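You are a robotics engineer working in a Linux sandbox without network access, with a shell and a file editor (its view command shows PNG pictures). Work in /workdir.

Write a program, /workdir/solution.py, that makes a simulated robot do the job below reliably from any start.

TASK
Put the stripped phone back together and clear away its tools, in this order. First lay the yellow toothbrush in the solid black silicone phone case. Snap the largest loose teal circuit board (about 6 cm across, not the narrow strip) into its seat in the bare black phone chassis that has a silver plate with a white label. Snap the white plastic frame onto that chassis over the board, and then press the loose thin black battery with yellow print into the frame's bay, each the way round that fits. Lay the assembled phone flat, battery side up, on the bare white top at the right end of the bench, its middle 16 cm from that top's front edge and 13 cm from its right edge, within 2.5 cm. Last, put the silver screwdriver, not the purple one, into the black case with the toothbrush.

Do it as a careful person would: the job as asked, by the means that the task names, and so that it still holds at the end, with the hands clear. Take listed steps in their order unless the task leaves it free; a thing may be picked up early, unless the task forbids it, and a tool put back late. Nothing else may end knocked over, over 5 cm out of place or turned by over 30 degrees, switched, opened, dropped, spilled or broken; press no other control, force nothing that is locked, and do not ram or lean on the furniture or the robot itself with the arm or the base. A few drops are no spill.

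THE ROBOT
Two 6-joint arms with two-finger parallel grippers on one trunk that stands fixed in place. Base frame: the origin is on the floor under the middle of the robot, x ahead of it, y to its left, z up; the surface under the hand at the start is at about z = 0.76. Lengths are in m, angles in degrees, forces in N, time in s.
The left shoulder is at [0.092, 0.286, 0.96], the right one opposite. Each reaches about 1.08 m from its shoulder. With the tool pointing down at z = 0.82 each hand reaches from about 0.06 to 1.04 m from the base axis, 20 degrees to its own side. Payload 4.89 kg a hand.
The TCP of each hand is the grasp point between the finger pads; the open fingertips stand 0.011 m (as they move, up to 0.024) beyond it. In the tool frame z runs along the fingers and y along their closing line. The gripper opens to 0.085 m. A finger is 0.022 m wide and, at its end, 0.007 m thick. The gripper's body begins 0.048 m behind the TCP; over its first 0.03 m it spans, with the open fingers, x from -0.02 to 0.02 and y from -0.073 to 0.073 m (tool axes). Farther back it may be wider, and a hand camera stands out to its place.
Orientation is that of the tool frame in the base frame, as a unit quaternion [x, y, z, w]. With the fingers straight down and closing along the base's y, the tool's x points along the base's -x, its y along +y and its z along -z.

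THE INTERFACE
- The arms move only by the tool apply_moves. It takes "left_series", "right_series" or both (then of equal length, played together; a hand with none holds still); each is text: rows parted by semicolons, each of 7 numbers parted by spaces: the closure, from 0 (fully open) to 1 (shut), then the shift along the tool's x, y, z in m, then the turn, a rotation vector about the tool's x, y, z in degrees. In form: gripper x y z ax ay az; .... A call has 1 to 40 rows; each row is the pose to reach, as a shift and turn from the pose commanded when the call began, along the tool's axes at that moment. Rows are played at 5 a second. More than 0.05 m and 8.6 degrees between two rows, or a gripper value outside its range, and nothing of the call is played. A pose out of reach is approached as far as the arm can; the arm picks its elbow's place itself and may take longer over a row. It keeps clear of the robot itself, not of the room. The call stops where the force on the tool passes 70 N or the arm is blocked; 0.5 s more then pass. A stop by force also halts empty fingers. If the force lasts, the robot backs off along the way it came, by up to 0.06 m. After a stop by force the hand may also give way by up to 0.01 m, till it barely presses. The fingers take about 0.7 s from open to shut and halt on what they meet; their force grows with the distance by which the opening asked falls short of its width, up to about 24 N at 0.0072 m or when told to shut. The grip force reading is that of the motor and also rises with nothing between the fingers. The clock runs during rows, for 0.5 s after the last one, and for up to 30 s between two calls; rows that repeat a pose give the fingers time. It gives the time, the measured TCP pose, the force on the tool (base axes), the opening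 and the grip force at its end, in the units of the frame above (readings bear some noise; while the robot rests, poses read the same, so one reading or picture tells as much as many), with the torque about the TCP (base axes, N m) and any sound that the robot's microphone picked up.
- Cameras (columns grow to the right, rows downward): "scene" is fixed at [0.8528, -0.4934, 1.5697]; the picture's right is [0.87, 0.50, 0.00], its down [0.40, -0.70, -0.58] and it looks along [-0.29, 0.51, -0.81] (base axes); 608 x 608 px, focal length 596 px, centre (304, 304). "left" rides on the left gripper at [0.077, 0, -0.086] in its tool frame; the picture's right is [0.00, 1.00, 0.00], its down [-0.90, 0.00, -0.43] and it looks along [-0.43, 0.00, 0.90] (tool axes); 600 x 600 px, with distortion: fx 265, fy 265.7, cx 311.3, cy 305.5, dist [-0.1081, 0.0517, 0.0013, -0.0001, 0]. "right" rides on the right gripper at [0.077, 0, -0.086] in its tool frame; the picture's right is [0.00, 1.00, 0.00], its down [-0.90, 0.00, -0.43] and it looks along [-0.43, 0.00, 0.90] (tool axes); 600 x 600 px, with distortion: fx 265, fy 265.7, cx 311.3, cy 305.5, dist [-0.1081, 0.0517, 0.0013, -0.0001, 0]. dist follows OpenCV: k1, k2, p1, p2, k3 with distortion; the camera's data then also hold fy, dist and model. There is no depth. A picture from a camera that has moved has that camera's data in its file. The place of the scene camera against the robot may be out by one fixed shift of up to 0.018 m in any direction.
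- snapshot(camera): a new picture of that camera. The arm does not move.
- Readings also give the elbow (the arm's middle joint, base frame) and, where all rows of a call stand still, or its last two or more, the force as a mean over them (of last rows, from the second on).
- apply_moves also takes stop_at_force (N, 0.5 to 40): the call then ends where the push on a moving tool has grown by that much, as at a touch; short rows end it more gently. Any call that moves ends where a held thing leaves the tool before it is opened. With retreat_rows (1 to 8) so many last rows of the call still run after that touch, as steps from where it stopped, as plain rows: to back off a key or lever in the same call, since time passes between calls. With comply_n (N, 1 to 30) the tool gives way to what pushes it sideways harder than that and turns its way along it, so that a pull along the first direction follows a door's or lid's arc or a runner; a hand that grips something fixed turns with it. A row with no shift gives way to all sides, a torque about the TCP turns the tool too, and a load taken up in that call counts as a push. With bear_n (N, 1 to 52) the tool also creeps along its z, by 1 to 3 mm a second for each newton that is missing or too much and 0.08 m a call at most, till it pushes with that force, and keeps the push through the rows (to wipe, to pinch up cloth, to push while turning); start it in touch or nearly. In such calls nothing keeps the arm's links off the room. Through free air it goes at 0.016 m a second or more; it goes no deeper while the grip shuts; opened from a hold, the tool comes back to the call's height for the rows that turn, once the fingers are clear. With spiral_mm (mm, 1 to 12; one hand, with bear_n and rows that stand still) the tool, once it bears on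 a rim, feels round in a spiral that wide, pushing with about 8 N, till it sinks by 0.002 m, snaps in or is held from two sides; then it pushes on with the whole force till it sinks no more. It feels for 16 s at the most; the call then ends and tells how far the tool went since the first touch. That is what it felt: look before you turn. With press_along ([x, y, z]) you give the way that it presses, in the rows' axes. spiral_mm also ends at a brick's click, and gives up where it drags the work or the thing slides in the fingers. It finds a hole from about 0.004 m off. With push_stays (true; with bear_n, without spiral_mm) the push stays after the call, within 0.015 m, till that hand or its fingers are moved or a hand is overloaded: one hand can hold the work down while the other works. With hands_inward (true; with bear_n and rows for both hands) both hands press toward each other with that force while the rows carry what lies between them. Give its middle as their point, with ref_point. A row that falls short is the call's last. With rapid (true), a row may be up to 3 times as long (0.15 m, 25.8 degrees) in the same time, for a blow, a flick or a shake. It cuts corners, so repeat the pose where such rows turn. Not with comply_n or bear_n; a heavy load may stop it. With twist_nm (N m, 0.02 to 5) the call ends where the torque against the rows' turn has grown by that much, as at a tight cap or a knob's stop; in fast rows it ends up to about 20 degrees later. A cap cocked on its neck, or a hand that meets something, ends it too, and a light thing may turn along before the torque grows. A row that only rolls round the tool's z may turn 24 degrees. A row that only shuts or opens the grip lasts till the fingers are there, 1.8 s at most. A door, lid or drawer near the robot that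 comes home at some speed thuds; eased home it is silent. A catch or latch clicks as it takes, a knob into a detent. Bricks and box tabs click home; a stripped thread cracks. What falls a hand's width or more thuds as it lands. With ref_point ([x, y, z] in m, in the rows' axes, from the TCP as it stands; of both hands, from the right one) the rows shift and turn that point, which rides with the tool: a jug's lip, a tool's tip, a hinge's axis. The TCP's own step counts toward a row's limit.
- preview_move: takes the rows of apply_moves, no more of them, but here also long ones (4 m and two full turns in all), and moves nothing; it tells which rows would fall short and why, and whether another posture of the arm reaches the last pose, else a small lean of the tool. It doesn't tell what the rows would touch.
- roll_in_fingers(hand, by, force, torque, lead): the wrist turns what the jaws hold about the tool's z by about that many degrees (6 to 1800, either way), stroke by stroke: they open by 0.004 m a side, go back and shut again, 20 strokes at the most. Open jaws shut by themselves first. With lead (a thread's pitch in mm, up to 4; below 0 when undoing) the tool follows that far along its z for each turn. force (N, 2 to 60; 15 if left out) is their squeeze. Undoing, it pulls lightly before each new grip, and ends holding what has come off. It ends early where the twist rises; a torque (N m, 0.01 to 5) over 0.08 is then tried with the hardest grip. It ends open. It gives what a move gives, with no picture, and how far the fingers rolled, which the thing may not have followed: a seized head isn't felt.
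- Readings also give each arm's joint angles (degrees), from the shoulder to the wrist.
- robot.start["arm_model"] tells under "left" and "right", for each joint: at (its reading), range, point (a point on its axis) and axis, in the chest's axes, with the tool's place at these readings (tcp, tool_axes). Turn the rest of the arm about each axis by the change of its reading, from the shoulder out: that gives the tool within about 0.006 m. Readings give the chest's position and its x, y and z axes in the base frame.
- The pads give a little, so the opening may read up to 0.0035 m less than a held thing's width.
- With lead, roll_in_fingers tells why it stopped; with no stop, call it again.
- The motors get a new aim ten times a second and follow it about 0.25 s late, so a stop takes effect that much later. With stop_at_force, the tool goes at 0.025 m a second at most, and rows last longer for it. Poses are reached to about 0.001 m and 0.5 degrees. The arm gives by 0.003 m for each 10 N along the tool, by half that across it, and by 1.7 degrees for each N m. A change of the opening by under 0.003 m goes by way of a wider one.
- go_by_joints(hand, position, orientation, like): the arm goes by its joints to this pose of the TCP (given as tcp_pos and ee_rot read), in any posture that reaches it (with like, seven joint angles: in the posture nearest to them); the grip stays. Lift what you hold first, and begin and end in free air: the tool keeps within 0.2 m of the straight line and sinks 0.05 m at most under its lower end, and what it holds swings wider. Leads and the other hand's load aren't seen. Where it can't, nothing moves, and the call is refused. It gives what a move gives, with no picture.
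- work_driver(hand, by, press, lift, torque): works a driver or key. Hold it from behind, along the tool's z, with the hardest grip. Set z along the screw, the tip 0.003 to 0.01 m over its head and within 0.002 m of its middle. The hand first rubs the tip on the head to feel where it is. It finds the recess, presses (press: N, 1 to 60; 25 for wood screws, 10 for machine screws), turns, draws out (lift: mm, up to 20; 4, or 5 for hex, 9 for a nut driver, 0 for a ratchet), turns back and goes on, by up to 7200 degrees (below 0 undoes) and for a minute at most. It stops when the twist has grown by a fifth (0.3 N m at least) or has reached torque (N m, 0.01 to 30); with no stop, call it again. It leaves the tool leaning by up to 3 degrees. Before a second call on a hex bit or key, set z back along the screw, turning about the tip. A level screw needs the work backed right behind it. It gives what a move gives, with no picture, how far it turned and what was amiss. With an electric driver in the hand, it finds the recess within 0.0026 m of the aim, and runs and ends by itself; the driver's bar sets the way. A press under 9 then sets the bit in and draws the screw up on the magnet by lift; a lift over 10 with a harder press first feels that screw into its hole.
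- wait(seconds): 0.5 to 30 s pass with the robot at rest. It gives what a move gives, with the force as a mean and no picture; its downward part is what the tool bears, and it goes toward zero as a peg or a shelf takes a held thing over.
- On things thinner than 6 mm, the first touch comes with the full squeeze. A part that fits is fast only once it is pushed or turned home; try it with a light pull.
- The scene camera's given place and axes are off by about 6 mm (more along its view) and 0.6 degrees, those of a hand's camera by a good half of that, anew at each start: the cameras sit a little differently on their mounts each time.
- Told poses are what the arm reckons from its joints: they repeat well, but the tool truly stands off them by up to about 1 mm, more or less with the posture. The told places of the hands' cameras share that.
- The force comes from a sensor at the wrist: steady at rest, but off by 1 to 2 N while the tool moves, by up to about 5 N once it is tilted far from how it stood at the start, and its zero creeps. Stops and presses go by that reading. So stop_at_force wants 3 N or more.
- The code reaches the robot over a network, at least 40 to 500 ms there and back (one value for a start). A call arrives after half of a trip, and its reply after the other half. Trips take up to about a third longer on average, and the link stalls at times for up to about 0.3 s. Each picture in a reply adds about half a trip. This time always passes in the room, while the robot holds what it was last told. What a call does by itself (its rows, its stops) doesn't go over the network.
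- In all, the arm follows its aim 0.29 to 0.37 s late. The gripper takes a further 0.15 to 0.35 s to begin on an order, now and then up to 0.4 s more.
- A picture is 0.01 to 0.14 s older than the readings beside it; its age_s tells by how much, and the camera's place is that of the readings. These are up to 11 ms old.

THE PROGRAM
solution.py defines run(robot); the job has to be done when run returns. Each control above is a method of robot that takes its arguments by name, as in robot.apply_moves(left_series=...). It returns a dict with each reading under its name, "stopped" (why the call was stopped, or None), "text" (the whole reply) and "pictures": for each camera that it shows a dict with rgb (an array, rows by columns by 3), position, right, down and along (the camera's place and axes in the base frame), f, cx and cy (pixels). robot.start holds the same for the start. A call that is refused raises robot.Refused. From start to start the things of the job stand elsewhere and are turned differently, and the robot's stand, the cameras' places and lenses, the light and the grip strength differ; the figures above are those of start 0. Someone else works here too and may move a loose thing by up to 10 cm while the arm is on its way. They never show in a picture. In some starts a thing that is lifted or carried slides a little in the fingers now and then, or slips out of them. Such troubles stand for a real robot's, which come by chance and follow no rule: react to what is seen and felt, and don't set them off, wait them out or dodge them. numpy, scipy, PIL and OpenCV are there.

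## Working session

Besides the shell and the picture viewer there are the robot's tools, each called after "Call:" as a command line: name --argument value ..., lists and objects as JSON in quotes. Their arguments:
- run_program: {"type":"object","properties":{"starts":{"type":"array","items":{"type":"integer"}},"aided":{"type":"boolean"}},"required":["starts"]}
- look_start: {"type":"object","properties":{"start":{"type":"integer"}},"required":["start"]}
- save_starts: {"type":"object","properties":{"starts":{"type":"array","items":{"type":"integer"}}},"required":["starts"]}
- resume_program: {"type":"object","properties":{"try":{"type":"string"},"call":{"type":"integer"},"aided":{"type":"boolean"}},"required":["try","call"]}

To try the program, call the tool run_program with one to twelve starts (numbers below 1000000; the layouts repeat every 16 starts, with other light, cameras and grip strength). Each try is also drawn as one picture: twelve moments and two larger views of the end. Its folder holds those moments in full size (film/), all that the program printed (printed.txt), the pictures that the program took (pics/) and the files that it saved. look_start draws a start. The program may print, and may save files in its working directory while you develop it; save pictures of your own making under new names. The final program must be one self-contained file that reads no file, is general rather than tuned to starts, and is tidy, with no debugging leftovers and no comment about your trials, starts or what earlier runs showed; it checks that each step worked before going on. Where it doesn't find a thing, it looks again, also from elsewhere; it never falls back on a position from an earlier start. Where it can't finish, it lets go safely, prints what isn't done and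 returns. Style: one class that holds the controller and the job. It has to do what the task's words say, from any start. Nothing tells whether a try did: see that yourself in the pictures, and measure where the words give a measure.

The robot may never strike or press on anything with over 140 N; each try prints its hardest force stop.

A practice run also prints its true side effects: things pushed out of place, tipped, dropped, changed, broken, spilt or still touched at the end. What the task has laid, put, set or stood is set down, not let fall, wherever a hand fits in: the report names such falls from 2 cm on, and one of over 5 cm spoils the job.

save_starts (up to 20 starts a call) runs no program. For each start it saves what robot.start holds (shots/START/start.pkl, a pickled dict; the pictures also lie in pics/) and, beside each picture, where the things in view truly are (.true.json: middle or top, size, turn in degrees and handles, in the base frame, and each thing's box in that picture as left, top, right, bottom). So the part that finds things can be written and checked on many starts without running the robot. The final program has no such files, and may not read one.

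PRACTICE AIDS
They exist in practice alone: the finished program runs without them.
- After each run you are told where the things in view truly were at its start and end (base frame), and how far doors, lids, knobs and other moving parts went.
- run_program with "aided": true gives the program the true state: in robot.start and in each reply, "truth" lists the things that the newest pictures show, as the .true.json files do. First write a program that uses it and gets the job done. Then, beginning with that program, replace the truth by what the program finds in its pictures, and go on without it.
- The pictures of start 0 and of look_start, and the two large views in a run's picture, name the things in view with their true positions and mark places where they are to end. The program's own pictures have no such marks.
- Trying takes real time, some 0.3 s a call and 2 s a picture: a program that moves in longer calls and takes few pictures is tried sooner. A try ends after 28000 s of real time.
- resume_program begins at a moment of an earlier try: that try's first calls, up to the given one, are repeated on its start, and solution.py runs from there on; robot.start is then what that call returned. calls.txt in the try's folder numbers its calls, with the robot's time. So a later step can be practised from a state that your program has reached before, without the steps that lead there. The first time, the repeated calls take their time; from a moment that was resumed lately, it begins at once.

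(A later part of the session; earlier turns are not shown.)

```bash
cd /workdir && ls && cat build.sh && wc -l src/* && cat src/1_head.py src/2_init.py
```

```text
__pycache__
build.sh
dev
pics
runs
shots
solution.py
src
start0
#!/bin/sh
# build.sh           -> final solution.py ; build.sh dev [extra.py] -> with logger
cd /workdir
cat src/1_head.py src/2_init.py src/3_vision.py src/4_motion.py src/5_find.py src/6_job.py > solution.py
cp solution.py dev/core.py
[ "$1" = dev ] && cat dev/logger.py $2 >> solution.py
python3 -m py_compile solution.py
  162 src/1_head.py
   18 src/2_init.py
  307 src/3_vision.py
  107 src/4_motion.py
  151 src/5_find.py
  277 src/6_job.py
 1022 total
"""Reassemble the stripped phone and clear its tools away into the silicone case.

Every thing is described by the edges that a camera sees on it.  The hand cameras are
calibrated on the tablecloth, the things are found by these edges, and each part is lined up
with its seat in pictures that show both.  Heights are felt by touch.
"""
import math
from collections import namedtuple
from types import SimpleNamespace

import cv2
import numpy as np
from scipy import fft
from scipy.optimize import least_squares
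from scipy.spatial.transform import Rotation

MM = 0.001
TABLE = 0.76
OPEN = 0.085
DOWN = np.diag([-1.0, 1.0, -1.0, 1.0])
SHOULDERS = {"left": np.array([0.06, 0.42]), "right": np.array([0.06, -0.42])}
PARKING = {"left": (0.45, 0.45), "right": (0.42, -0.5)}
REACH = 0.91

# Heights of the TCP: over all that lies flat, for a look around, and over all that stands.
LOW, MIDDLE, HIGH = TABLE + 0.052, TABLE + 0.15, TABLE + 0.25

# Places on the bench, from the front right corner of the white top.
GOAL = (0.152, 0.133)
HAND_OVER = (0.075, 0.2)
STATIONS = {"right": ((0.07, 0.38), (0.26, 0.31)), "left": ((0.09, 0.59), (0.28, 0.59), (0.28, 0.42), (0.09, 0.42))}

# How the inside of an outline differs from its outside, as weights of log red, green and blue.
BRIGHT = (0.33, 0.34, 0.33)
DARK = (-0.33, -0.34, -0.33)
WHITE = (0.0, 0.2, 0.8)
CLEAR = (0.0, -0.2, -0.8)
BLACK = (-0.7, -0.3, 0.0)
TEAL = (-1.0, 0.5, 0.5)
YELLOW = (0.5, 0.5, -1.0)
ORANGE = (1.0, -1.0, 0.0)
PURPLE = (0.5, -1.0, 0.5)
STEEL = (-1.0, 0.0, 1.0)

# Outlines in mm, in each thing's own axes (y along it, z up from its underside):
# (kind, numbers, height of the upper edge, height of the lower edge, contrast).
# A box is (left, bottom, right, top, corner radius); a ring is a polygon and a line an open one,
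# both with the inside to their left; a rod is a list of (y, radius).
SCREWDRIVER = ((-61, 0.8), (-36, 1.1), (-25, 3.1), (-24, 3.7), (-5, 3.7), (-3, 4.1), (52, 4.1), (53, 5.3), (58, 5.3),
               (61, 3.0))
SHAPES = {
    "plate": [
        ("box", (-27.8, -49.9, 22.9, 6.9, 1.5), 3.0, 3.0, BRIGHT),
        ("box", (-16.4, -26.0, 14.7, -0.9, 2.0), 3.0, 3.0, BRIGHT),
        ("box", (-25.4, 0.1, -21.6, 3.9, 1.9), 3.0, 3.0, DARK),
        ("box", (16.3, -47.3, 20.0, -43.6, 1.8), 3.0, 3.0, DARK),
        ("box", (-25.2, -32.2, -23.7, -12.8, 0.6), 3.0, 3.0, DARK),
        ("box", (18.8, -26.1, 20.3, -6.8, 0.6), 3.0, 3.0, DARK),
    ],
    "tray": [
        ("box", (-32.0, -66.0, 32.0, 66.0, 8.0), 4.6, 0.3, BLACK),
    ],
    "board seat": [
        ("ring", ((1.7, 15.3), (5.7, 15.3), (5.7, 9.3), (9.1, 9.3), (9.2, 21.1), (11.2, 21.1), (11.2, 9.3),
                  (13.9, 9.3), (13.9, 21.1), (15.2, 21.1), (15.2, 10.4), (18.7, 10.4), (18.7, 8.8),
                  (26.3, 8.8), (26.3, 24.9), (3.7, 24.9), (1.7, 20.6)), 3.2, 3.2, BRIGHT),
        ("box", (-12.9, 21.0, -4.1, 30.3, 2.0), 3.2, 3.2, BRIGHT),
        ("box", (-5.2, 43.1, 3.2, 49.2, 1.5), 3.0, 3.0, BRIGHT),
        ("box", (-22.6, 42.8, -18.4, 54.2, 1.5), 3.0, 3.0, BRIGHT),
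    ],
    "board": [
        ("ring", ((-27.0, -13.6), (-13.0, -27.7), (-9.8, -27.7), (-9.5, -20.2), (-6.4, -20.2), (-6.4, -9.7),
                  (2.6, -9.5), (2.6, -2.5), (23.5, -2.5), (24.5, -15.0), (28.2, -15.0), (28.2, 14.1),
                  (19.1, 26.6), (-19.6, 26.6), (-28.2, 15.0)), 1.1, 0.2, TEAL),
        ("box", (-27.0, -6.4, 2.3, 19.1, 2.0), 2.2, 2.2, BRIGHT),
        ("box", (-22.9, -2.1, -1.7, 14.7, 0.5), 2.3, 2.3, DARK),
        ("box", (3.3, -0.9, 26.5, 18.8, 2.0), 2.2, 2.2, BRIGHT),
        ("box", (4.6, 0.6, 25.0, 17.1, 1.0), 2.3, 2.3, DARK),
    ],
    "frame": [
        ("box", (-34.1, -68.2, 34.1, 68.2, 9.5), 6.2, 0.9, WHITE),
        ("box", (-28.0, -50.4, 24.0, 7.6, 0.3), 6.4, 5.1, CLEAR),
        ("box", (-4.9, 10.3, 15.0, 24.2, 0.3), 6.3, 5.0, CLEAR),
        ("box", (-27.9, 33.8, -17.2, 46.5, 0.3), 6.5, 5.3, CLEAR),
        ("box", (-5.7, 41.7, 5.6, 52.8, 3.5), 7.5, 7.5, CLEAR),
    ],
    "cell": [
        ("box", (-24.2, -27.2, 24.2, 27.2, 1.0), 4.7, 0.3, BLACK),
    ],
    "print": [
        ("box", (-12.4, -1.2, 12.0, 8.9, 0.2), 4.6, 4.6, YELLOW),
        ("box", (-24.2, -24.1, 24.2, -18.0, 0.2), 4.6, 4.6, YELLOW),
    ],
    "case": [
        ("box", (-41.0, -82.4, 41.0, 82.4, 11.0), 12.0, 3.0, DARK),
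        ("box", (2.9, 53.7, 19.2, 70.1, 8.0), 2.7, 2.7, BRIGHT),
        ("box", (-10.3, 63.8, 2.2, 68.9, 2.5), 2.7, 2.7, BRIGHT),
        ("box", (23.4, 49.2, 28.7, 54.7, 2.6), 2.7, 2.7, BRIGHT),
    ],
    "toothbrush": [
        ("rod", ((-90, 1.5), (-84, 4.2), (-72, 5.4), (-52, 5.9), (-12, 5.4), (8, 4.9), (18, 3.9)), 6.5, 6.5, YELLOW),
        ("rod", ((18, 3.9), (28, 3.3), (43, 2.9), (53, 3.9), (62, 6.1), (72, 7.1), (80, 6.5), (86, 4.4), (89, 1.5)),
         12.0, 12.0, YELLOW),
        ("line", ((4.0, 18.3), (-4.0, 18.3)), 12.0, 12.0, ORANGE),
    ],
    "steel on cloth": [("rod", SCREWDRIVER, 4.8, 4.8, STEEL)],
    "steel on white": [("rod", SCREWDRIVER, 4.8, 4.8, DARK)],
    "steel on black": [("rod", SCREWDRIVER, 4.8, 4.8, BRIGHT)],
    "corner": [
        ("line", ((0, 200), (0, 0), (200, 0)), 0.0, -20.0, BRIGHT),
    ],
}

# Where the pieces sit in the chassis once they are snapped in, in mm.
SEATS = {"board": (0.3, 36.2, 3.3), "frame": (0.1, -0.6, 1.7), "battery": (-2.2, -22.2, 3.0)}

# How a thing is recognised: the ways it may look (each a list of shapes), how far its edges may stray (mm),
# the share of them that must be found, the hand that usually serves it, and that hand's place for a close
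# look (m beyond the thing's middle, height).
Thing = namedtuple("Thing", "looks tolerance least hand beyond height")
THINGS = {
    "toothbrush": Thing([["toothbrush"]], 0.8, 0.45, "right", 0.04, TABLE + 0.085),
    "case": Thing([["case"]], 0.7, 0.5, "right", 0.04, TABLE + 0.085),
    "screwdriver": Thing([["steel on cloth"], ["steel on white"], ["steel on black"]], 0.6, 0.4, "right", 0.045,
                         TABLE + 0.06),
    "board": Thing([["board"]], 0.45, 0.5, "left", 0.055, LOW),
    "frame": Thing([["frame"]], 0.45, 0.6, "left", 0.055, LOW),
    "battery": Thing([["cell", "print"]], 0.45, 0.5, "left", 0.055, LOW),
    "chassis": Thing([["tray", "plate", "board seat"]], 0.45, 0.55, "left", 0.055, LOW),
    "chassis with board": Thing([["tray", "plate", "board: board"]], 0.45, 0.55, "left", 0.055, LOW),
    "chassis with frame": Thing([["plate", "frame: frame"]], 0.45, 0.55, "left", 0.055, LOW),
    "phone": Thing([["frame: frame", "battery: print"]], 0.6, 0.5, "left", 0.015, TABLE + 0.075),
}

# Colours that the slim things must show along their axis: (from y, to y, weights, least, most).
PAINT = {
    "toothbrush": [(-55, 10, YELLOW, 0.6, 3.0), (58, 82, ORANGE, -0.4, 0.2)],
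    "screwdriver": [(2, 50, STEEL, -0.3, 0.25), (2, 50, PURPLE, -0.15, 0.2)],
}

# How a thing is held, in mm: its size, the place along it, the opening before, the opening asked (which sets
# the squeeze), the opening that then reads, and the fingertips' height over its underside.
Grip = namedtuple("Grip", "size along before asked held clearance")
GRIPS = {
    "toothbrush": Grip((15, 180, 15), -10, 32, 0, 9.0, 1.0),
    "screwdriver": Grip((11, 122, 11), 16, 22, 0, 6.5, 1.0),
    "board": Grip((58, 57, 3), 4, 62, 55, 56.7, 0.0),
    "frame": Grip((70, 138, 8), 0, 78, 64, 69.0, 3.0),
    "battery": Grip((50, 56, 5), 0, 56, 45, 49.0, 3.0),
    "phone": Grip((70, 138, 10), -3, 82, 60, 68.5, 1.5),
}

# The assembly: what each part goes onto, what that makes, how high it is lined up over the table (mm), and
# spots to press it home (mm, in the part's axes, with the height of its top there once it is home).
Mount = namedtuple("Mount", "base result hover spots")
MOUNTS = {
    "board": Mount("chassis", "chassis with board", 9.5, ((-4, 4, 5.6), (14, 9, 5.6), (-16, 4, 5.6))),
    "frame": Mount("chassis with board", "chassis with frame", 9.5, ((-14, 20, 8), (0, -59, 8), (18, 40, 8))),
    "battery": Mount("chassis with frame", "phone", 12.5, ((0, 0, 8), (0, 12, 8), (0, -12, 8))),
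}


class PhoneJob:
    """The controller of both hands and the job that they do."""

    def __init__(self, robot):
        self.robot, self.now = robot, robot.start
        self.aim = {hand: self.tool(hand) for hand in SHOULDERS}
        self.closure = dict.fromkeys(SHOULDERS, 0.0)
        self.correction = {hand: np.zeros(7) for hand in SHOULDERS}
        self.models = {name: [self.edge_model(look, thing.tolerance) for look in thing.looks]
                       for name, thing in THINGS.items()}
        self.hand = None
        self.calibrated = set()
        self.cloth = self.corner = None
        self.surveys = {}
        self.known = {}
        self.load = None
        self.snaps = 0
```

```bash
cd /workdir && cat src/3_vision.py
```

```text
    # ---------------------------------------------------------------- geometry

    @staticmethod
    def pose(x, y, z, yaw):
        """A level pose as a 4 x 4 matrix; yaw in degrees."""
        matrix = np.eye(4)
        matrix[:3, :3] = Rotation.from_euler("z", yaw, degrees=True).as_matrix()
        matrix[:3, 3] = x, y, z
        return matrix

    @staticmethod
    def yaw(pose):
        return math.degrees(math.atan2(pose[1, 0] - pose[0, 1], pose[0, 0] + pose[1, 1]))

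    @staticmethod
    def tilt(pose):
        return math.degrees(math.acos(min(1.0, pose[2, 2])))

    @staticmethod
    def wrap(angle):
        return (angle + 180.0) % 360.0 - 180.0

    @staticmethod
    def fold(angle):
        """The same line's direction within a quarter turn of straight ahead."""
        return (angle + 90.0) % 180.0 - 90.0

    @staticmethod
    def direction(angle):
        return np.array([math.cos(math.radians(angle)), math.sin(math.radians(angle))])

    @staticmethod
    def apart(first, second):
        """The level distance between two poses."""
        return float(np.linalg.norm(first[:2, 3] - second[:2, 3]))

    def level(self, pose, z=TABLE):
        return self.pose(pose[0, 3], pose[1, 3], z, self.yaw(pose))

    @staticmethod
    def apply(pose, points):
        return np.asarray(points, float) @ pose[:3, :3].T + pose[:3, 3]

    @staticmethod
    def nudged(pose, change):
        """The pose shifted by change[:3] and turned about its own origin by change[3:], in base axes."""
        result = pose.copy()
        result[:3, :3] = Rotation.from_rotvec(change[3:6]).as_matrix() @ pose[:3, :3]
        result[:3, 3] += change[:3]
        return result

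    @staticmethod
    def difference(start, end):
        """The change that nudges one pose into another."""
        return np.r_[end[:3, 3] - start[:3, 3], Rotation.from_matrix(end[:3, :3] @ start[:3, :3].T).as_rotvec()]

    @staticmethod
    def corners(kind, numbers):
        """The corners of an outline, in m."""
        if kind == "box":
            left, bottom, right, top, r = numbers
            centres = ((right - r, top - r), (left + r, top - r), (left + r, bottom + r), (right - r, bottom + r))
            numbers = [(x + r * math.cos(a), y + r * math.sin(a)) for k, (x, y) in enumerate(centres)
                       for a in np.linspace(k * math.pi / 2, (k + 1) * math.pi / 2, 7)]
        elif kind == "rod":
            numbers = [(r, y) for y, r in numbers] + [(-r, y) for y, r in numbers[::-1]]
        return np.array(list(numbers) + ([] if kind == "line" else [numbers[0]]), float) * MM

    def edge_model(self, pieces, tolerance=0.45, spacing=1.2 * MM):
        """Points along the outlines of a thing's pieces, with their outward normals, heights and contrasts."""
        rows = []
        for piece in pieces:
            seat, _, shape = piece.rpartition(": ")
            x, y, z = np.array(SEATS[seat] if seat else (0, 0, 0)) * MM
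            for kind, numbers, upper, lower, contrast in SHAPES[shape]:
                corners = self.corners(kind, numbers) + (x, y)
                sides = np.diff(corners, axis=0)
                lengths = np.linalg.norm(sides, axis=1)
                ends = np.cumsum(lengths)
                for s in np.arange(spacing / 2, ends[-1], spacing):
                    k = np.searchsorted(ends, s)
                    along = sides[k] / lengths[k]
                    point = corners[k + 1] - along * (ends[k] - s)
                    rows.append([*point, z + upper * MM, z + lower * MM, along[1], -along[0], ends[-1], *contrast])
        rows = np.array(rows)
        return SimpleNamespace(xy=rows[:, :2], upper=rows[:, 2], lower=rows[:, 3], worth=rows[:, 6] ** -0.5,
                               normal=np.c_[rows[:, 4:6], np.zeros(len(rows))], contrast=rows[:, 7:],
                               hole=np.all(rows[:, 7:] == CLEAR, axis=1), tolerance=tolerance * MM)

    # ---------------------------------------------------------------- pictures

    @staticmethod
    def finger_length(width):
        """How far the fingertips stand beyond the TCP at this opening; they swing on a linkage."""
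        return math.sqrt(0.0575 ** 2 - (width / 2 - 0.0055) ** 2) - 0.0333

    def make_view(self, picture, tool, width, correction):
        """A picture with its corrected camera and a mask of what the gripper leaves free."""
        rgb = cv2.GaussianBlur(np.asarray(picture["rgb"], np.float32), (0, 0), 0.6)
        view = SimpleNamespace(told=picture, tool=tool, rgb=rgb)
        self.correct(view, correction)
        view.free = np.zeros(rgb.shape[:2], np.uint8)
        view.free[4:-4, 4:-4] = 1
        tip, half = self.finger_length(width), width / 2
        self.mask_box(view, tool, (-0.03, 0.022), (-0.04, 0.04), (-0.06, -0.045))
        for side in (-1, 1):
            self.mask_box(view, tool, (-0.013, 0.013), (side * (half - 0.001), side * (half + 0.01)), (-0.03, tip + MM))
            self.mask_box(view, tool, (-0.02, 0.018), (side * (half + 0.002), side * (half + 0.03)), (-0.05, tip - 0.03))
            self.mask_box(view, tool, (-0.02, 0.02), (side * min(half, 0.028), side * 0.075), (-0.06, tip - 0.045))
        view.free[int(0.84 * len(rgb)):] = 0
        return view

    @staticmethod
    def correct(view, correction):
        """Set the view's camera from the told one and a correction (shift, turn, focal scale)."""
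        told = view.told
        axes = Rotation.from_matrix(np.column_stack([told["right"], told["down"], told["along"]]))
        view.position = np.asarray(told["position"]) + axes.apply(correction[:3])
        view.axes = (axes * Rotation.from_rotvec(correction[3:6])).as_matrix()
        view.focal = np.array([told["f"], told.get("fy", told["f"])]) * (1 + correction[6])
        view.centre = np.array([told["cx"], told["cy"]])
        view.dist = np.asarray(told.get("dist", np.zeros(5)), float)

    def mask_box(self, view, pose, xs, ys, zs):
        """Mark what a box hides in the view."""
        grid = np.stack(np.meshgrid(*(np.linspace(*span, 3) for span in (xs, ys, zs))), -1).reshape(-1, 3)
        pixels = self.project(view, self.apply(pose, grid))
        cv2.fillConvexPoly(view.free, cv2.convexHull(np.round(pixels).astype(np.int32)), 0)

    @staticmethod
    def project(view, points):
        local = (points - view.position) @ view.axes
        depth = np.maximum(local[..., 2], 1e-3)
        x, y = np.clip(local[..., 0] / depth, -2, 2), np.clip(local[..., 1] / depth, -2, 2)
        k1, k2, p1, p2, k3 = view.dist
        r2 = x * x + y * y
        radial = 1 + r2 * (k1 + r2 * (k2 + r2 * k3))
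        bent = np.stack([x * radial + 2 * p1 * x * y + p2 * (r2 + 2 * x * x),
                         y * radial + p1 * (r2 + 2 * y * y) + 2 * p2 * x * y], -1)
        return bent * view.focal + view.centre

    @staticmethod
    def on_table(view, pixels):
        """Where the rays through these pixels meet the table."""
        matrix = np.array([[view.focal[0], 0, view.centre[0]], [0, view.focal[1], view.centre[1]], [0, 0, 1]])
        flat = cv2.undistortPointsIter(np.asarray(pixels, float).reshape(-1, 1, 2), matrix, view.dist, None, None,
                                       (cv2.TERM_CRITERIA_COUNT, 12, 0)).reshape(-1, 2)
        rays = np.c_[flat, np.ones(len(flat))] @ view.axes.T
        return view.position + rays * ((TABLE - view.position[2]) / rays[:, 2:])

    @staticmethod
    def sample(image, pixels, smooth=True):
        return cv2.remap(image, pixels.astype(np.float32), None, cv2.INTER_LINEAR if smooth else cv2.INTER_NEAREST)

    def top_view(self, view, centre, count, pitch, z):
        """The plane at height z as seen from above: log colours, where they are valid, and each cell's place."""
        steps = (np.arange(count) - count // 2) * pitch
        x, y = np.meshgrid(centre[0] + steps, centre[1] + steps)
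        places = np.stack([x, y, np.full_like(x, z)], -1)
        pixels = self.project(view, places)
        blur = 0.4 * pitch * view.focal[0] / (view.position[2] - z)
        rgb = cv2.GaussianBlur(view.rgb, (0, 0), blur) if blur > 0.6 else view.rgb
        valid = cv2.erode(self.sample(view.free, pixels, False), np.ones((5, 5), np.uint8)) > 0
        return np.log(self.sample(rgb, pixels) + 12.0), valid, places

    # ---------------------------------------------------------------- finding things by their edges

    def fit(self, views, model, guess, slack=3 * MM, lift=0.3 * MM, lean=0.2):
        """Fit a model's pose to the edges near a guess, in one or more views.

        slack is how far off the guess may be; lift (m) and lean (degrees) say how freely height and tilt may
        change.  The result has the pose and, for the last view, the share of the edges in sight (seen) and the
        share of those that were found (score).
        """
        prior = 1 / np.array([0.05, 0.05, lift, math.radians(lean), math.radians(lean), 1.0])
        steps = np.diag([1e-5] * 3 + [1e-4] * 3)
        scale = views[-1].focal[0] / np.linalg.norm(guess[:3, 3] - views[-1].position)
        widest, finest = max(slack * scale, 2.5), max(2 * model.tolerance * scale, 2.0)
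        change = np.zeros(6)
        for reach in np.maximum([widest, widest, widest / 2, widest / 3, 0, 0], finest):
            poses = [self.nudged(guess, change + step) for step in steps]
            slopes, offsets, weights = [], [], []
            for view in views:
                edges = self.edges_near(view, model, self.nudged(guess, change), reach)
                use = edges.found
                moved = [self.project(view, self.apply(pose, edges.points[use])) - edges.pixels[use] for pose in poses]
                slopes.append(np.sum(np.array(moved) * edges.across[use], 2).T / np.diag(steps))
                offsets.append(edges.offset[use])
                weights.append(edges.weight[use])
            slopes, offsets, weights = np.vstack(slopes), np.hstack(offsets), np.hstack(weights)
            step = np.zeros(6)
            for _ in range(6):
                weight = weights / (1 + ((offsets - slopes @ step) / (0.25 * reach)) ** 2) / reach ** 2
                step = np.linalg.solve(slopes.T @ (slopes * weight[:, None]) + np.diag(prior ** 2),
                                       slopes.T @ (weight * offsets) - prior ** 2 * change)
            change += step
        pose = self.nudged(guess, change)
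        edges = self.edges_near(views[-1], model, pose, finest + 0.5)
        hits = edges.found & edges.aligned & (np.abs(edges.offset) < finest / 2)
        score = model.worth[hits].sum() / max(model.worth[edges.visible].sum(), 0.2 * model.worth.sum())
        return SimpleNamespace(pose=pose, seen=edges.visible.mean(), score=score, view=views[-1], model=model,
                               hits=hits, visible=edges.visible)

    def edges_near(self, view, model, pose, reach):
        """For each model point, the strongest fitting edge within reach pixels across its outline."""
        eye = (view.position - pose[:3, 3]) @ pose[:3, :3]
        facing = np.sum((eye[:2] - model.xy) * model.normal[:, :2], 1) > 0
        points = np.c_[model.xy, np.where(facing != model.hole, model.lower, model.upper)]
        pixels = self.project(view, self.apply(pose, points))
        along = self.project(view, self.apply(pose, points + 1e-4 * np.cross([0, 0, 1], model.normal))) - pixels
        along /= np.linalg.norm(along, axis=1, keepdims=True) + 1e-12
        across = np.c_[-along[:, 1], along[:, 0]]
        offsets = np.arange(-math.ceil(2 * reach) - 3, math.ceil(2 * reach) + 4) / 2
        line = pixels[:, None] + offsets[:, None] * across[:, None]
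        visible = self.sample(view.free, line[:, len(offsets) // 2 - 4:len(offsets) // 2 + 5], False).all(1)
        colours = np.array([self.sample(view.rgb, line + k * along[:, None]) for k in (-1, 0, 1)]) + 12.0
        colours = np.log(colours) if reach > 4 else colours / colours.mean((0, 2), keepdims=True)
        before, middle, after = np.einsum("snkc,nc->snk", colours, model.contrast)
        profile = (before + middle + after) / 3
        drop = profile[:, :-4] - profile[:, 4:]
        inner, left, right = drop[:, 1:-1], drop[:, :-2], drop[:, 2:]
        peaks = (inner >= left) & (inner > right) & (inner > 0.04)
        merit = peaks * np.sqrt(np.maximum(inner, 0)) * np.exp(-0.5 * (offsets[3:-3] / reach) ** 2)
        rows, best = np.arange(len(points)), merit.argmax(1)
        a, b, c = left[rows, best], inner[rows, best], right[rows, best]
        offset = offsets[3:-3][best] + 0.25 * (a - c) / np.minimum(a - 2 * b + c, -1e-6)
        aligned = np.abs(after - before)[rows, best + 3] < 0.55 * b
        return SimpleNamespace(points=points, pixels=pixels, across=across, offset=offset, aligned=aligned,
                               visible=visible, found=visible & peaks.any(1),
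                               weight=np.clip(b / 0.25, 0, 1) * np.where(aligned, 1.0, 0.2))

    def proposals(self, view, model, count=6):
        """Likely poses of a model that lies on the table, from how well the edge directions agree."""
        size, centre = 256, self.on_table(view, [view.centre - (0, 20)])[0]
        pitch = float(np.clip((view.position[2] - TABLE) / 130, 1.3 * MM, 2.4 * MM))
        log, valid, places = self.top_view(view, centre, size, pitch, TABLE + np.median(model.upper))
        channels = []
        for contrast in np.unique(model.contrast, axis=0):
            plane = cv2.GaussianBlur(log @ contrast.astype(np.float32), (0, 0), 0.8)
            slope = (cv2.Sobel(plane, -1, 1, 0) + 1j * cv2.Sobel(plane, -1, 0, 1)) / 8
            field = -slope / np.sqrt(np.abs(slope) ** 2 + 0.03 ** 2) * valid
            channels.append((np.all(model.contrast == contrast, axis=1), fft.fft2(field.astype(np.complex64))))
        points = (model.xy[:, 0] + 1j * model.xy[:, 1]) / pitch
        normals = model.normal[:, 0] + 1j * model.normal[:, 1]
        turns = int(np.clip(2 * math.pi * np.abs(points).max() / 1.5, 60, 180))
        best, best_yaw = np.full((size, size), -1.0), np.zeros((size, size))
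        for angle in np.arange(turns) * 2 * math.pi / turns:
            turned = points * np.exp(1j * angle)
            rows, columns = np.round(turned.imag).astype(int) % size, np.round(turned.real).astype(int) % size
            total = 0
            for members, spectrum in channels:
                template = np.zeros((size, size), np.complex64)
                np.add.at(template, (rows[members], columns[members]), normals[members] * np.exp(1j * angle))
                total = total + spectrum * np.conj(fft.fft2(template))
            agreement = fft.ifft2(total).real / len(points)
            best_yaw[agreement > best] = math.degrees(angle)
            best = np.maximum(best, agreement)
        found = []
        for _ in range(count):
            row, column = np.unravel_index(best.argmax(), best.shape)
            found.append(self.pose(*places[row, column, :2], TABLE, self.wrap(best_yaw[row, column])))
            best[max(row - 4, 0):row + 5, max(column - 4, 0):column + 5] = -1
        return found

    # ---------------------------------------------------------------- calibration

    def common_points(self, first, second):
        """Pixels of the same spots of the tablecloth in two views."""
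        centre = np.mean([self.on_table(view, [view.centre - (0, 60)])[0] for view in (first, second)], 0)
        pitch, images, masks = 0.6 * MM, [], []
        for view in (first, second):
            log, valid, places = self.top_view(view, centre, 500, pitch, TABLE)
            detail = cv2.GaussianBlur(log.mean(2), (0, 0), 0.6) - cv2.GaussianBlur(log.mean(2), (0, 0), 6)
            detail /= np.sqrt(cv2.GaussianBlur(detail ** 2, (0, 0), 10) + 1e-3)
            images.append(np.clip(128 + 50 * detail * valid, 0, 255).astype(np.uint8))
            masks.append(valid & (log[..., 0] - log[..., 2] > 0.12))
        shared = cv2.erode(cv2.morphologyEx((masks[0] & masks[1]).astype(np.uint8), cv2.MORPH_CLOSE, np.ones((7, 7))),
                           np.ones((17, 17)))
        start = cv2.goodFeaturesToTrack(images[0], 300, 0.03, 10, mask=shared, blockSize=9)
        if start is None:
            return np.zeros((0, 2)), np.zeros((0, 2))
        flow = dict(winSize=(21, 21), maxLevel=2)
        there, followed, error = cv2.calcOpticalFlowPyrLK(images[0], images[1], start, None, **flow)
        back = cv2.calcOpticalFlowPyrLK(images[1], images[0], there, None, **flow)[0]
        good = (followed[:, 0] > 0) & (error[:, 0] < 22) & (np.linalg.norm(back - start, axis=2)[:, 0] < 0.3)
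        return tuple(self.project(view, places[0, 0] + np.pad(cells[good, 0] * pitch, ((0, 0), (0, 1))))
                     for view, cells in ((first, start), (second, there)))

    def solve_camera(self, views):
        """The camera correction that makes the views agree on the cloth, and the misfit that is left."""
        spread = np.array([5 * MM] * 3 + [math.radians(0.6)] * 3 + [0.002])
        pairs = [(a, b) for k, a in enumerate(views) for b in views[k + 1:]]
        scaled = np.zeros(7)

        def misfit(values):
            for view in views:
                self.correct(view, values * spread)
            gaps = [(self.on_table(a, pa) - self.on_table(b, pb))[:, :2].ravel() / MM for a, b, pa, pb in spots]
            return np.concatenate(gaps + [0.1 * values] * 20)

        for tolerance in (0.6, 0.2):
            spots = [(a, b, *self.common_points(a, b)) for a, b in pairs]
            spots = [spot for spot in spots if len(spot[2]) >= 8]
            scaled = least_squares(misfit, scaled, loss="cauchy", f_scale=tolerance).x
            error = np.median(np.abs(misfit(scaled))) * MM
        return scaled * spread, error if sum(len(spot[2]) for spot in spots) >= 200 else math.inf
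```

```bash
cd /workdir && cat src/4_motion.py src/5_find.py
```

```text
    # ---------------------------------------------------------------- moving and feeling

    def tool(self, hand=None):
        """The measured pose of a hand's TCP."""
        hand = hand or self.hand
        pose = np.eye(4)
        pose[:3, :3] = Rotation.from_quat(self.now[hand + "_ee_rot"]).as_matrix()
        pose[:3, 3] = self.now[hand + "_tcp_pos"]
        return pose

    def heading(self):
        """The yaw of the hand: 0 when it closes along the base's y with its camera toward the robot."""
        return self.yaw(self.aim[self.hand] @ DOWN)

    def opening(self):
        return self.now[self.hand + "_grip_width"]

    def tip_height(self):
        """How high the fingertips are over the table."""
        return self.tool()[2, 3] - self.finger_length(self.opening()) - TABLE

    @staticmethod
    def reaches(hand, place):
        return np.linalg.norm(np.asarray(place)[:2] - SHOULDERS[hand]) <= REACH

    def listen(self, reply):
        """Count the snaps that a reply tells of."""
        self.snaps += any(line.startswith("heard") and "snap" in line for line in reply["text"].splitlines())
        return reply

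    def play(self, shifts, turns=None, **options):
        """Play rows of shifts and turns, given in base axes from the commanded pose, and keep track of that pose."""
        hand, aim = self.hand, self.aim[self.hand]
        turns = np.zeros_like(shifts) if turns is None else turns
        rows = np.c_[np.full(len(shifts), self.closure[hand]), shifts @ aim[:3, :3], turns @ aim[:3, :3]]
        series = "; ".join(" ".join(f"{value:.5f}" for value in row) for row in rows)
        self.now = self.listen(self.robot.apply_moves(**{hand + "_series": series}, **options))
        aim = self.nudged(aim, np.r_[shifts[-1], np.radians(turns[-1])])
        gap = self.difference(aim, self.tool())
        astray = self.now["stopped"] or np.linalg.norm(gap[:3]) > 1.6 * MM or np.linalg.norm(gap[3:]) > 0.02
        self.aim[hand] = self.nudged(aim, gap * (1.0 if astray else 0.25))
        return self.now["stopped"]

    def move(self, position, heading=None, pace=0.028, **options):
        """Go to a position along a straight line, pointing down, starting and ending gently; tells why it stopped."""
        heading = self.heading() if heading is None else heading
        for _ in range(6):
            start = self.aim[self.hand]
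            shift, swing = np.asarray(position) - start[:3, 3], heading - self.heading()
            share = min(1.0, 140.0 / max(abs(swing), 1e-6), 36 * pace / max(np.linalg.norm(shift), 1e-6))
            turn = np.degrees(self.difference(start, self.pose(0, 0, 0, heading - swing * (1 - share)) @ DOWN)[3:])
            count = max(2, math.ceil(share * np.linalg.norm(shift) / pace), math.ceil(np.linalg.norm(turn) / 5.2))
            ease = (1 - np.cos(np.pi * np.minimum(np.arange(1, count + 2) / count, 1)))[:, None] / 2
            stopped = self.play(ease * share * shift, ease * turn, **options)
            if stopped or share == 1.0:
                return stopped
        return None

    def travel(self, place, height, heading=0.0):
        """Take the empty hand as near to a place as it reaches at this height, leaving the table straight up."""
        if self.tool()[2, 3] < LOW - 5 * MM:
            self.rise(LOW - self.tool()[2, 3])
        shoulder = SHOULDERS[self.hand]
        offset = np.asarray(place)[:2] - shoulder
        reach = REACH - 0.8 * (height - TABLE) ** 2
        self.move(np.r_[shoulder + offset * min(1.0, reach / np.linalg.norm(offset)), height], heading)

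    def set_opening(self, width):
        closure = float(np.clip(1 - width / OPEN, 0, 1))
        if closure != self.closure[self.hand]:
            self.closure[self.hand] = closure
            self.play(np.zeros((2, 3)))

    def rise(self, height, pace=0.008):
        """Move straight up (or down) by this much; tells why it stopped."""
        count = max(2, math.ceil(abs(height) / pace))
        return self.play(np.outer(np.minimum(np.arange(1, count + 2) / count, 1), (0, 0, height)))

    def touch_down(self, depth, force=3.0):
        """Sink slowly until something pushes back; tells why it stopped."""
        count = min(40, math.ceil(depth / (0.6 * MM)))
        return self.play(np.outer(np.arange(1, count + 1) / count, (0, 0, -depth)), stop_at_force=force)

    def park(self):
        """Take the hand up and out of the way."""
        if self.tool()[2, 3] < HIGH - 0.02:
            self.travel(self.tool()[:2, 3], HIGH, self.heading())
        self.travel(PARKING[self.hand], HIGH)

    def use(self, hand):
        """Make this the working hand: the other one makes room, and a new one gets its camera calibrated."""
        if self.hand != hand:
            self.park()
            self.hand = hand
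        if hand not in self.calibrated:
            self.calibrate()

    def look(self):
        """A new view from the hand's camera."""
        picture = self.listen(self.robot.snapshot(camera=self.hand))["pictures"][self.hand]
        return self.make_view(picture, self.tool(), self.opening(), self.correction[self.hand])

    def look_from(self, place, height, heading=0.0):
        self.travel(place, height, heading)
        self.set_opening(OPEN)
        return self.look()

    # ---------------------------------------------------------------- looking around

    def cloth_spot(self, views):
        """The middle of the warm-coloured cloth, as far as both hands reach it with ease."""
        total = count = 0
        for view in views:
            log, valid, places = self.top_view(view, (0.62, 0.0), 160, 4 * MM, TABLE)
            total, count = total + np.clip(log[..., 0] - log[..., 2], -0.5, 0.6) * valid, count + valid
        warmth = cv2.blur(total / np.maximum(count, 1), (36, 36))
        for shoulder in SHOULDERS.values():
            warmth[np.linalg.norm(places[..., :2] - shoulder, axis=2) > REACH - 0.11] = -1
        return places[np.unravel_index(warmth.argmax(), warmth.shape)][:2]

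    def calibrate(self):
        """Find how the hand's camera really sits, from views of the cloth with the wrist turned and shifted."""
        results = []
        for shift in ((0, 0), (0, 0.06), (0.04, 0.03)):
            self.travel(self.cloth + shift, MIDDLE)
            views = [self.look_from(self.cloth + shift + beyond * self.direction(heading), TABLE + 0.065, heading)
                     for beyond, heading in ((0.035, -70), (0.06, 0), (0.01, 0), (0.035, 70))]
            results.append(self.solve_camera(views))
            if results[-1][1] < 0.25 * MM:
                break
        self.correction[self.hand] = min(results, key=lambda result: result[1])[0]
        self.calibrated.add(self.hand)

    def find_corner(self, view):
        """The fit of the white top's front right corner in a view, or None."""
        log, valid, places = self.top_view(view, view.position, 300, 2.5 * MM, TABLE)
        brightness = log.mean(2)
        white = valid & (np.ptp(log, axis=2) < 0.22) & (brightness > np.percentile(brightness[valid], 97) - 0.4)
        white = cv2.morphologyEx(white.astype(np.uint8), cv2.MORPH_OPEN, np.ones((13, 13), np.uint8))
        count, labels, stats, _ = cv2.connectedComponentsWithStats(white)
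        if count < 2:
            return None
        cells = places[labels == 1 + stats[1:, cv2.CC_STAT_AREA].argmax()]
        guess = self.pose(*cells[(cells[:, 0] + cells[:, 1]).argmin()], 0)
        fit = self.fit([view], self.edge_model(["corner"], 1.0, 3 * MM), guess, slack=12 * MM)
        return fit if fit.score > 0.7 and fit.seen > 0.7 else None

    def get_bearings(self):
        """Make room, calibrate the right camera and find the white top, from whose corner the bench is measured."""
        self.hand = "left"
        self.park()
        self.hand = "right"
        self.cloth = self.cloth_spot([self.look_from((0.62, -0.02), HIGH)])
        self.use("right")
        self.travel(self.cloth, HIGH)
        for place in ((0.62, -0.3), (0.7, -0.4), (0.54, -0.2), (0.78, -0.3), (0.6, -0.52)):
            fit = self.find_corner(self.look_from(place, HIGH))
            if fit:
                self.corner = self.level(fit.pose)
                self.travel(self.cloth, HIGH)
                return
        raise RuntimeError("the white top was not found")

    def bench(self, place):
        """A place on the bench in the base frame."""
        return self.apply(self.corner, (*place, 0))[:2]

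    def survey(self, hand, sweep):
        """Views of a hand's part of the bench; each further sweep takes new ones from other places."""
        if sweep or hand not in self.surveys:
            self.use(hand)
            shift, heading = (((0, 0), 0), ((0.06, 0.07), 25), ((-0.06, 0.04), -25))[sweep]
            self.surveys[hand] = [self.look_from(self.bench(np.add(station, shift)), MIDDLE, heading)
                                  for station in STATIONS[hand]]
        return self.surveys[hand]

    def in_work_area(self, pose):
        """Whether a hand gets there, leaving alone the back of the white top, where tall things stand."""
        back, left, _ = self.apply(np.linalg.inv(self.corner), pose[:3, 3])
        return (back < 0.2 or left > 0.22) and left > 0 and any(self.reaches(hand, pose[:2, 3]) for hand in SHOULDERS)

    def has_paint(self, name, fit):
        """Whether a fit shows the thing's own colours."""
        for start, end, weights, least, most in PAINT.get(name, ()):
            points = np.linspace((0, start, 8), (0, end, 8), 25) * MM
            pixels = self.project(fit.view, self.apply(fit.pose, points))[None]
            free = self.sample(fit.view.free, pixels, False)[0] > 0
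            values = np.log(self.sample(fit.view.rgb, pixels)[0][free] + 12.0) @ weights
            if not free.any() or not least < np.median(values) < most:
                return False
        return True

    def settle(self, view, model, guess):
        """The better of two fits: lying as guessed, or tilted on top of something."""
        flat = self.fit([view], model, guess, slack=4 * MM)
        propped = self.fit([view], model, flat.pose, lift=4 * MM, lean=4.0)
        return propped if propped.score > flat.score + 0.08 and propped.pose[2, 3] > TABLE - 2 * MM else flat

    def sightings(self, name, views, near=None):
        """Where the views show a thing, best first: anywhere, or in all its looks near a known pose."""
        fits = []
        for view in views:
            for model in self.models[name][:1 if near is None else None]:
                guesses = self.proposals(view, model)
                if near is not None:
                    guesses = [near] + [guess for guess in guesses if self.apart(guess, near) < 0.16]
                fits += [self.settle(view, model, guess) for guess in guesses]
        found = []
        for fit in sorted(fits, key=lambda fit: -fit.score * min(fit.seen + 0.3, 1.0)):
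            fresh = all(self.apart(fit.pose, other.pose) > 0.03 for other in found)
            if fresh and fit.score > 0.85 * THINGS[name].least and fit.seen > 0.35 and self.has_paint(name, fit):
                found.append(fit)
        return [fit for fit in found if self.in_work_area(fit.pose)]

    def hand_for(self, name, pose):
        """The hand that serves a thing where it lies."""
        hands = [THINGS[name].hand, *SHOULDERS]
        return next((hand for hand in hands if self.reaches(hand, pose[:2, 3])), hands[0])

    def inspect(self, name, lead, hand=None):
        """Look closely where a thing should be, following it if it is near; its fit, or None."""
        thing = THINGS[name]
        for _ in range(3):
            self.use(hand if hand and self.reaches(hand, lead[:2, 3]) else self.hand_for(name, lead))
            heading = self.fold(self.yaw(lead) + 90)
            view = self.look_from(lead[:2, 3] + thing.beyond * self.direction(heading), thing.height, heading)
            fit = next(iter(self.sightings(name, [view], lead)), None)
            if fit is None:
                return None
            if self.apart(fit.pose, lead) < 0.015 and abs(self.fold(self.yaw(fit.pose) - self.yaw(lead))) < 15:
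                return fit if fit.score > thing.least else None
            lead = fit.pose
        return None

    def leads(self, name):
        """Poses worth a close look for a thing, likeliest first; when they run out, it looks around anew."""
        own = THINGS[name].hand
        for sweep in range(3):
            for hand in [own] + [other for other in SHOULDERS if other != own and sweep]:
                if name in self.known and not sweep:
                    poses = [self.known[name]]
                else:
                    poses = [fit.pose for fit in self.sightings(name, self.survey(hand, sweep))[:2]]
                for pose in poses:
                    yield pose
                    if pose is poses[0]:
                        view = self.look_from(pose[:2, 3], MIDDLE)
                        yield from [fit.pose for fit in self.sightings(name, [view], pose)[:2]]

    def locate(self, name, hand=None):
        """A close fit of a thing as it lies now; the hand that took the view is then the working one."""
        for lead in self.leads(name):
            fit = self.inspect(name, lead, hand)
            if fit:
                self.known[name] = fit.pose
                return fit
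        raise RuntimeError(f"the {name} was not found")
```

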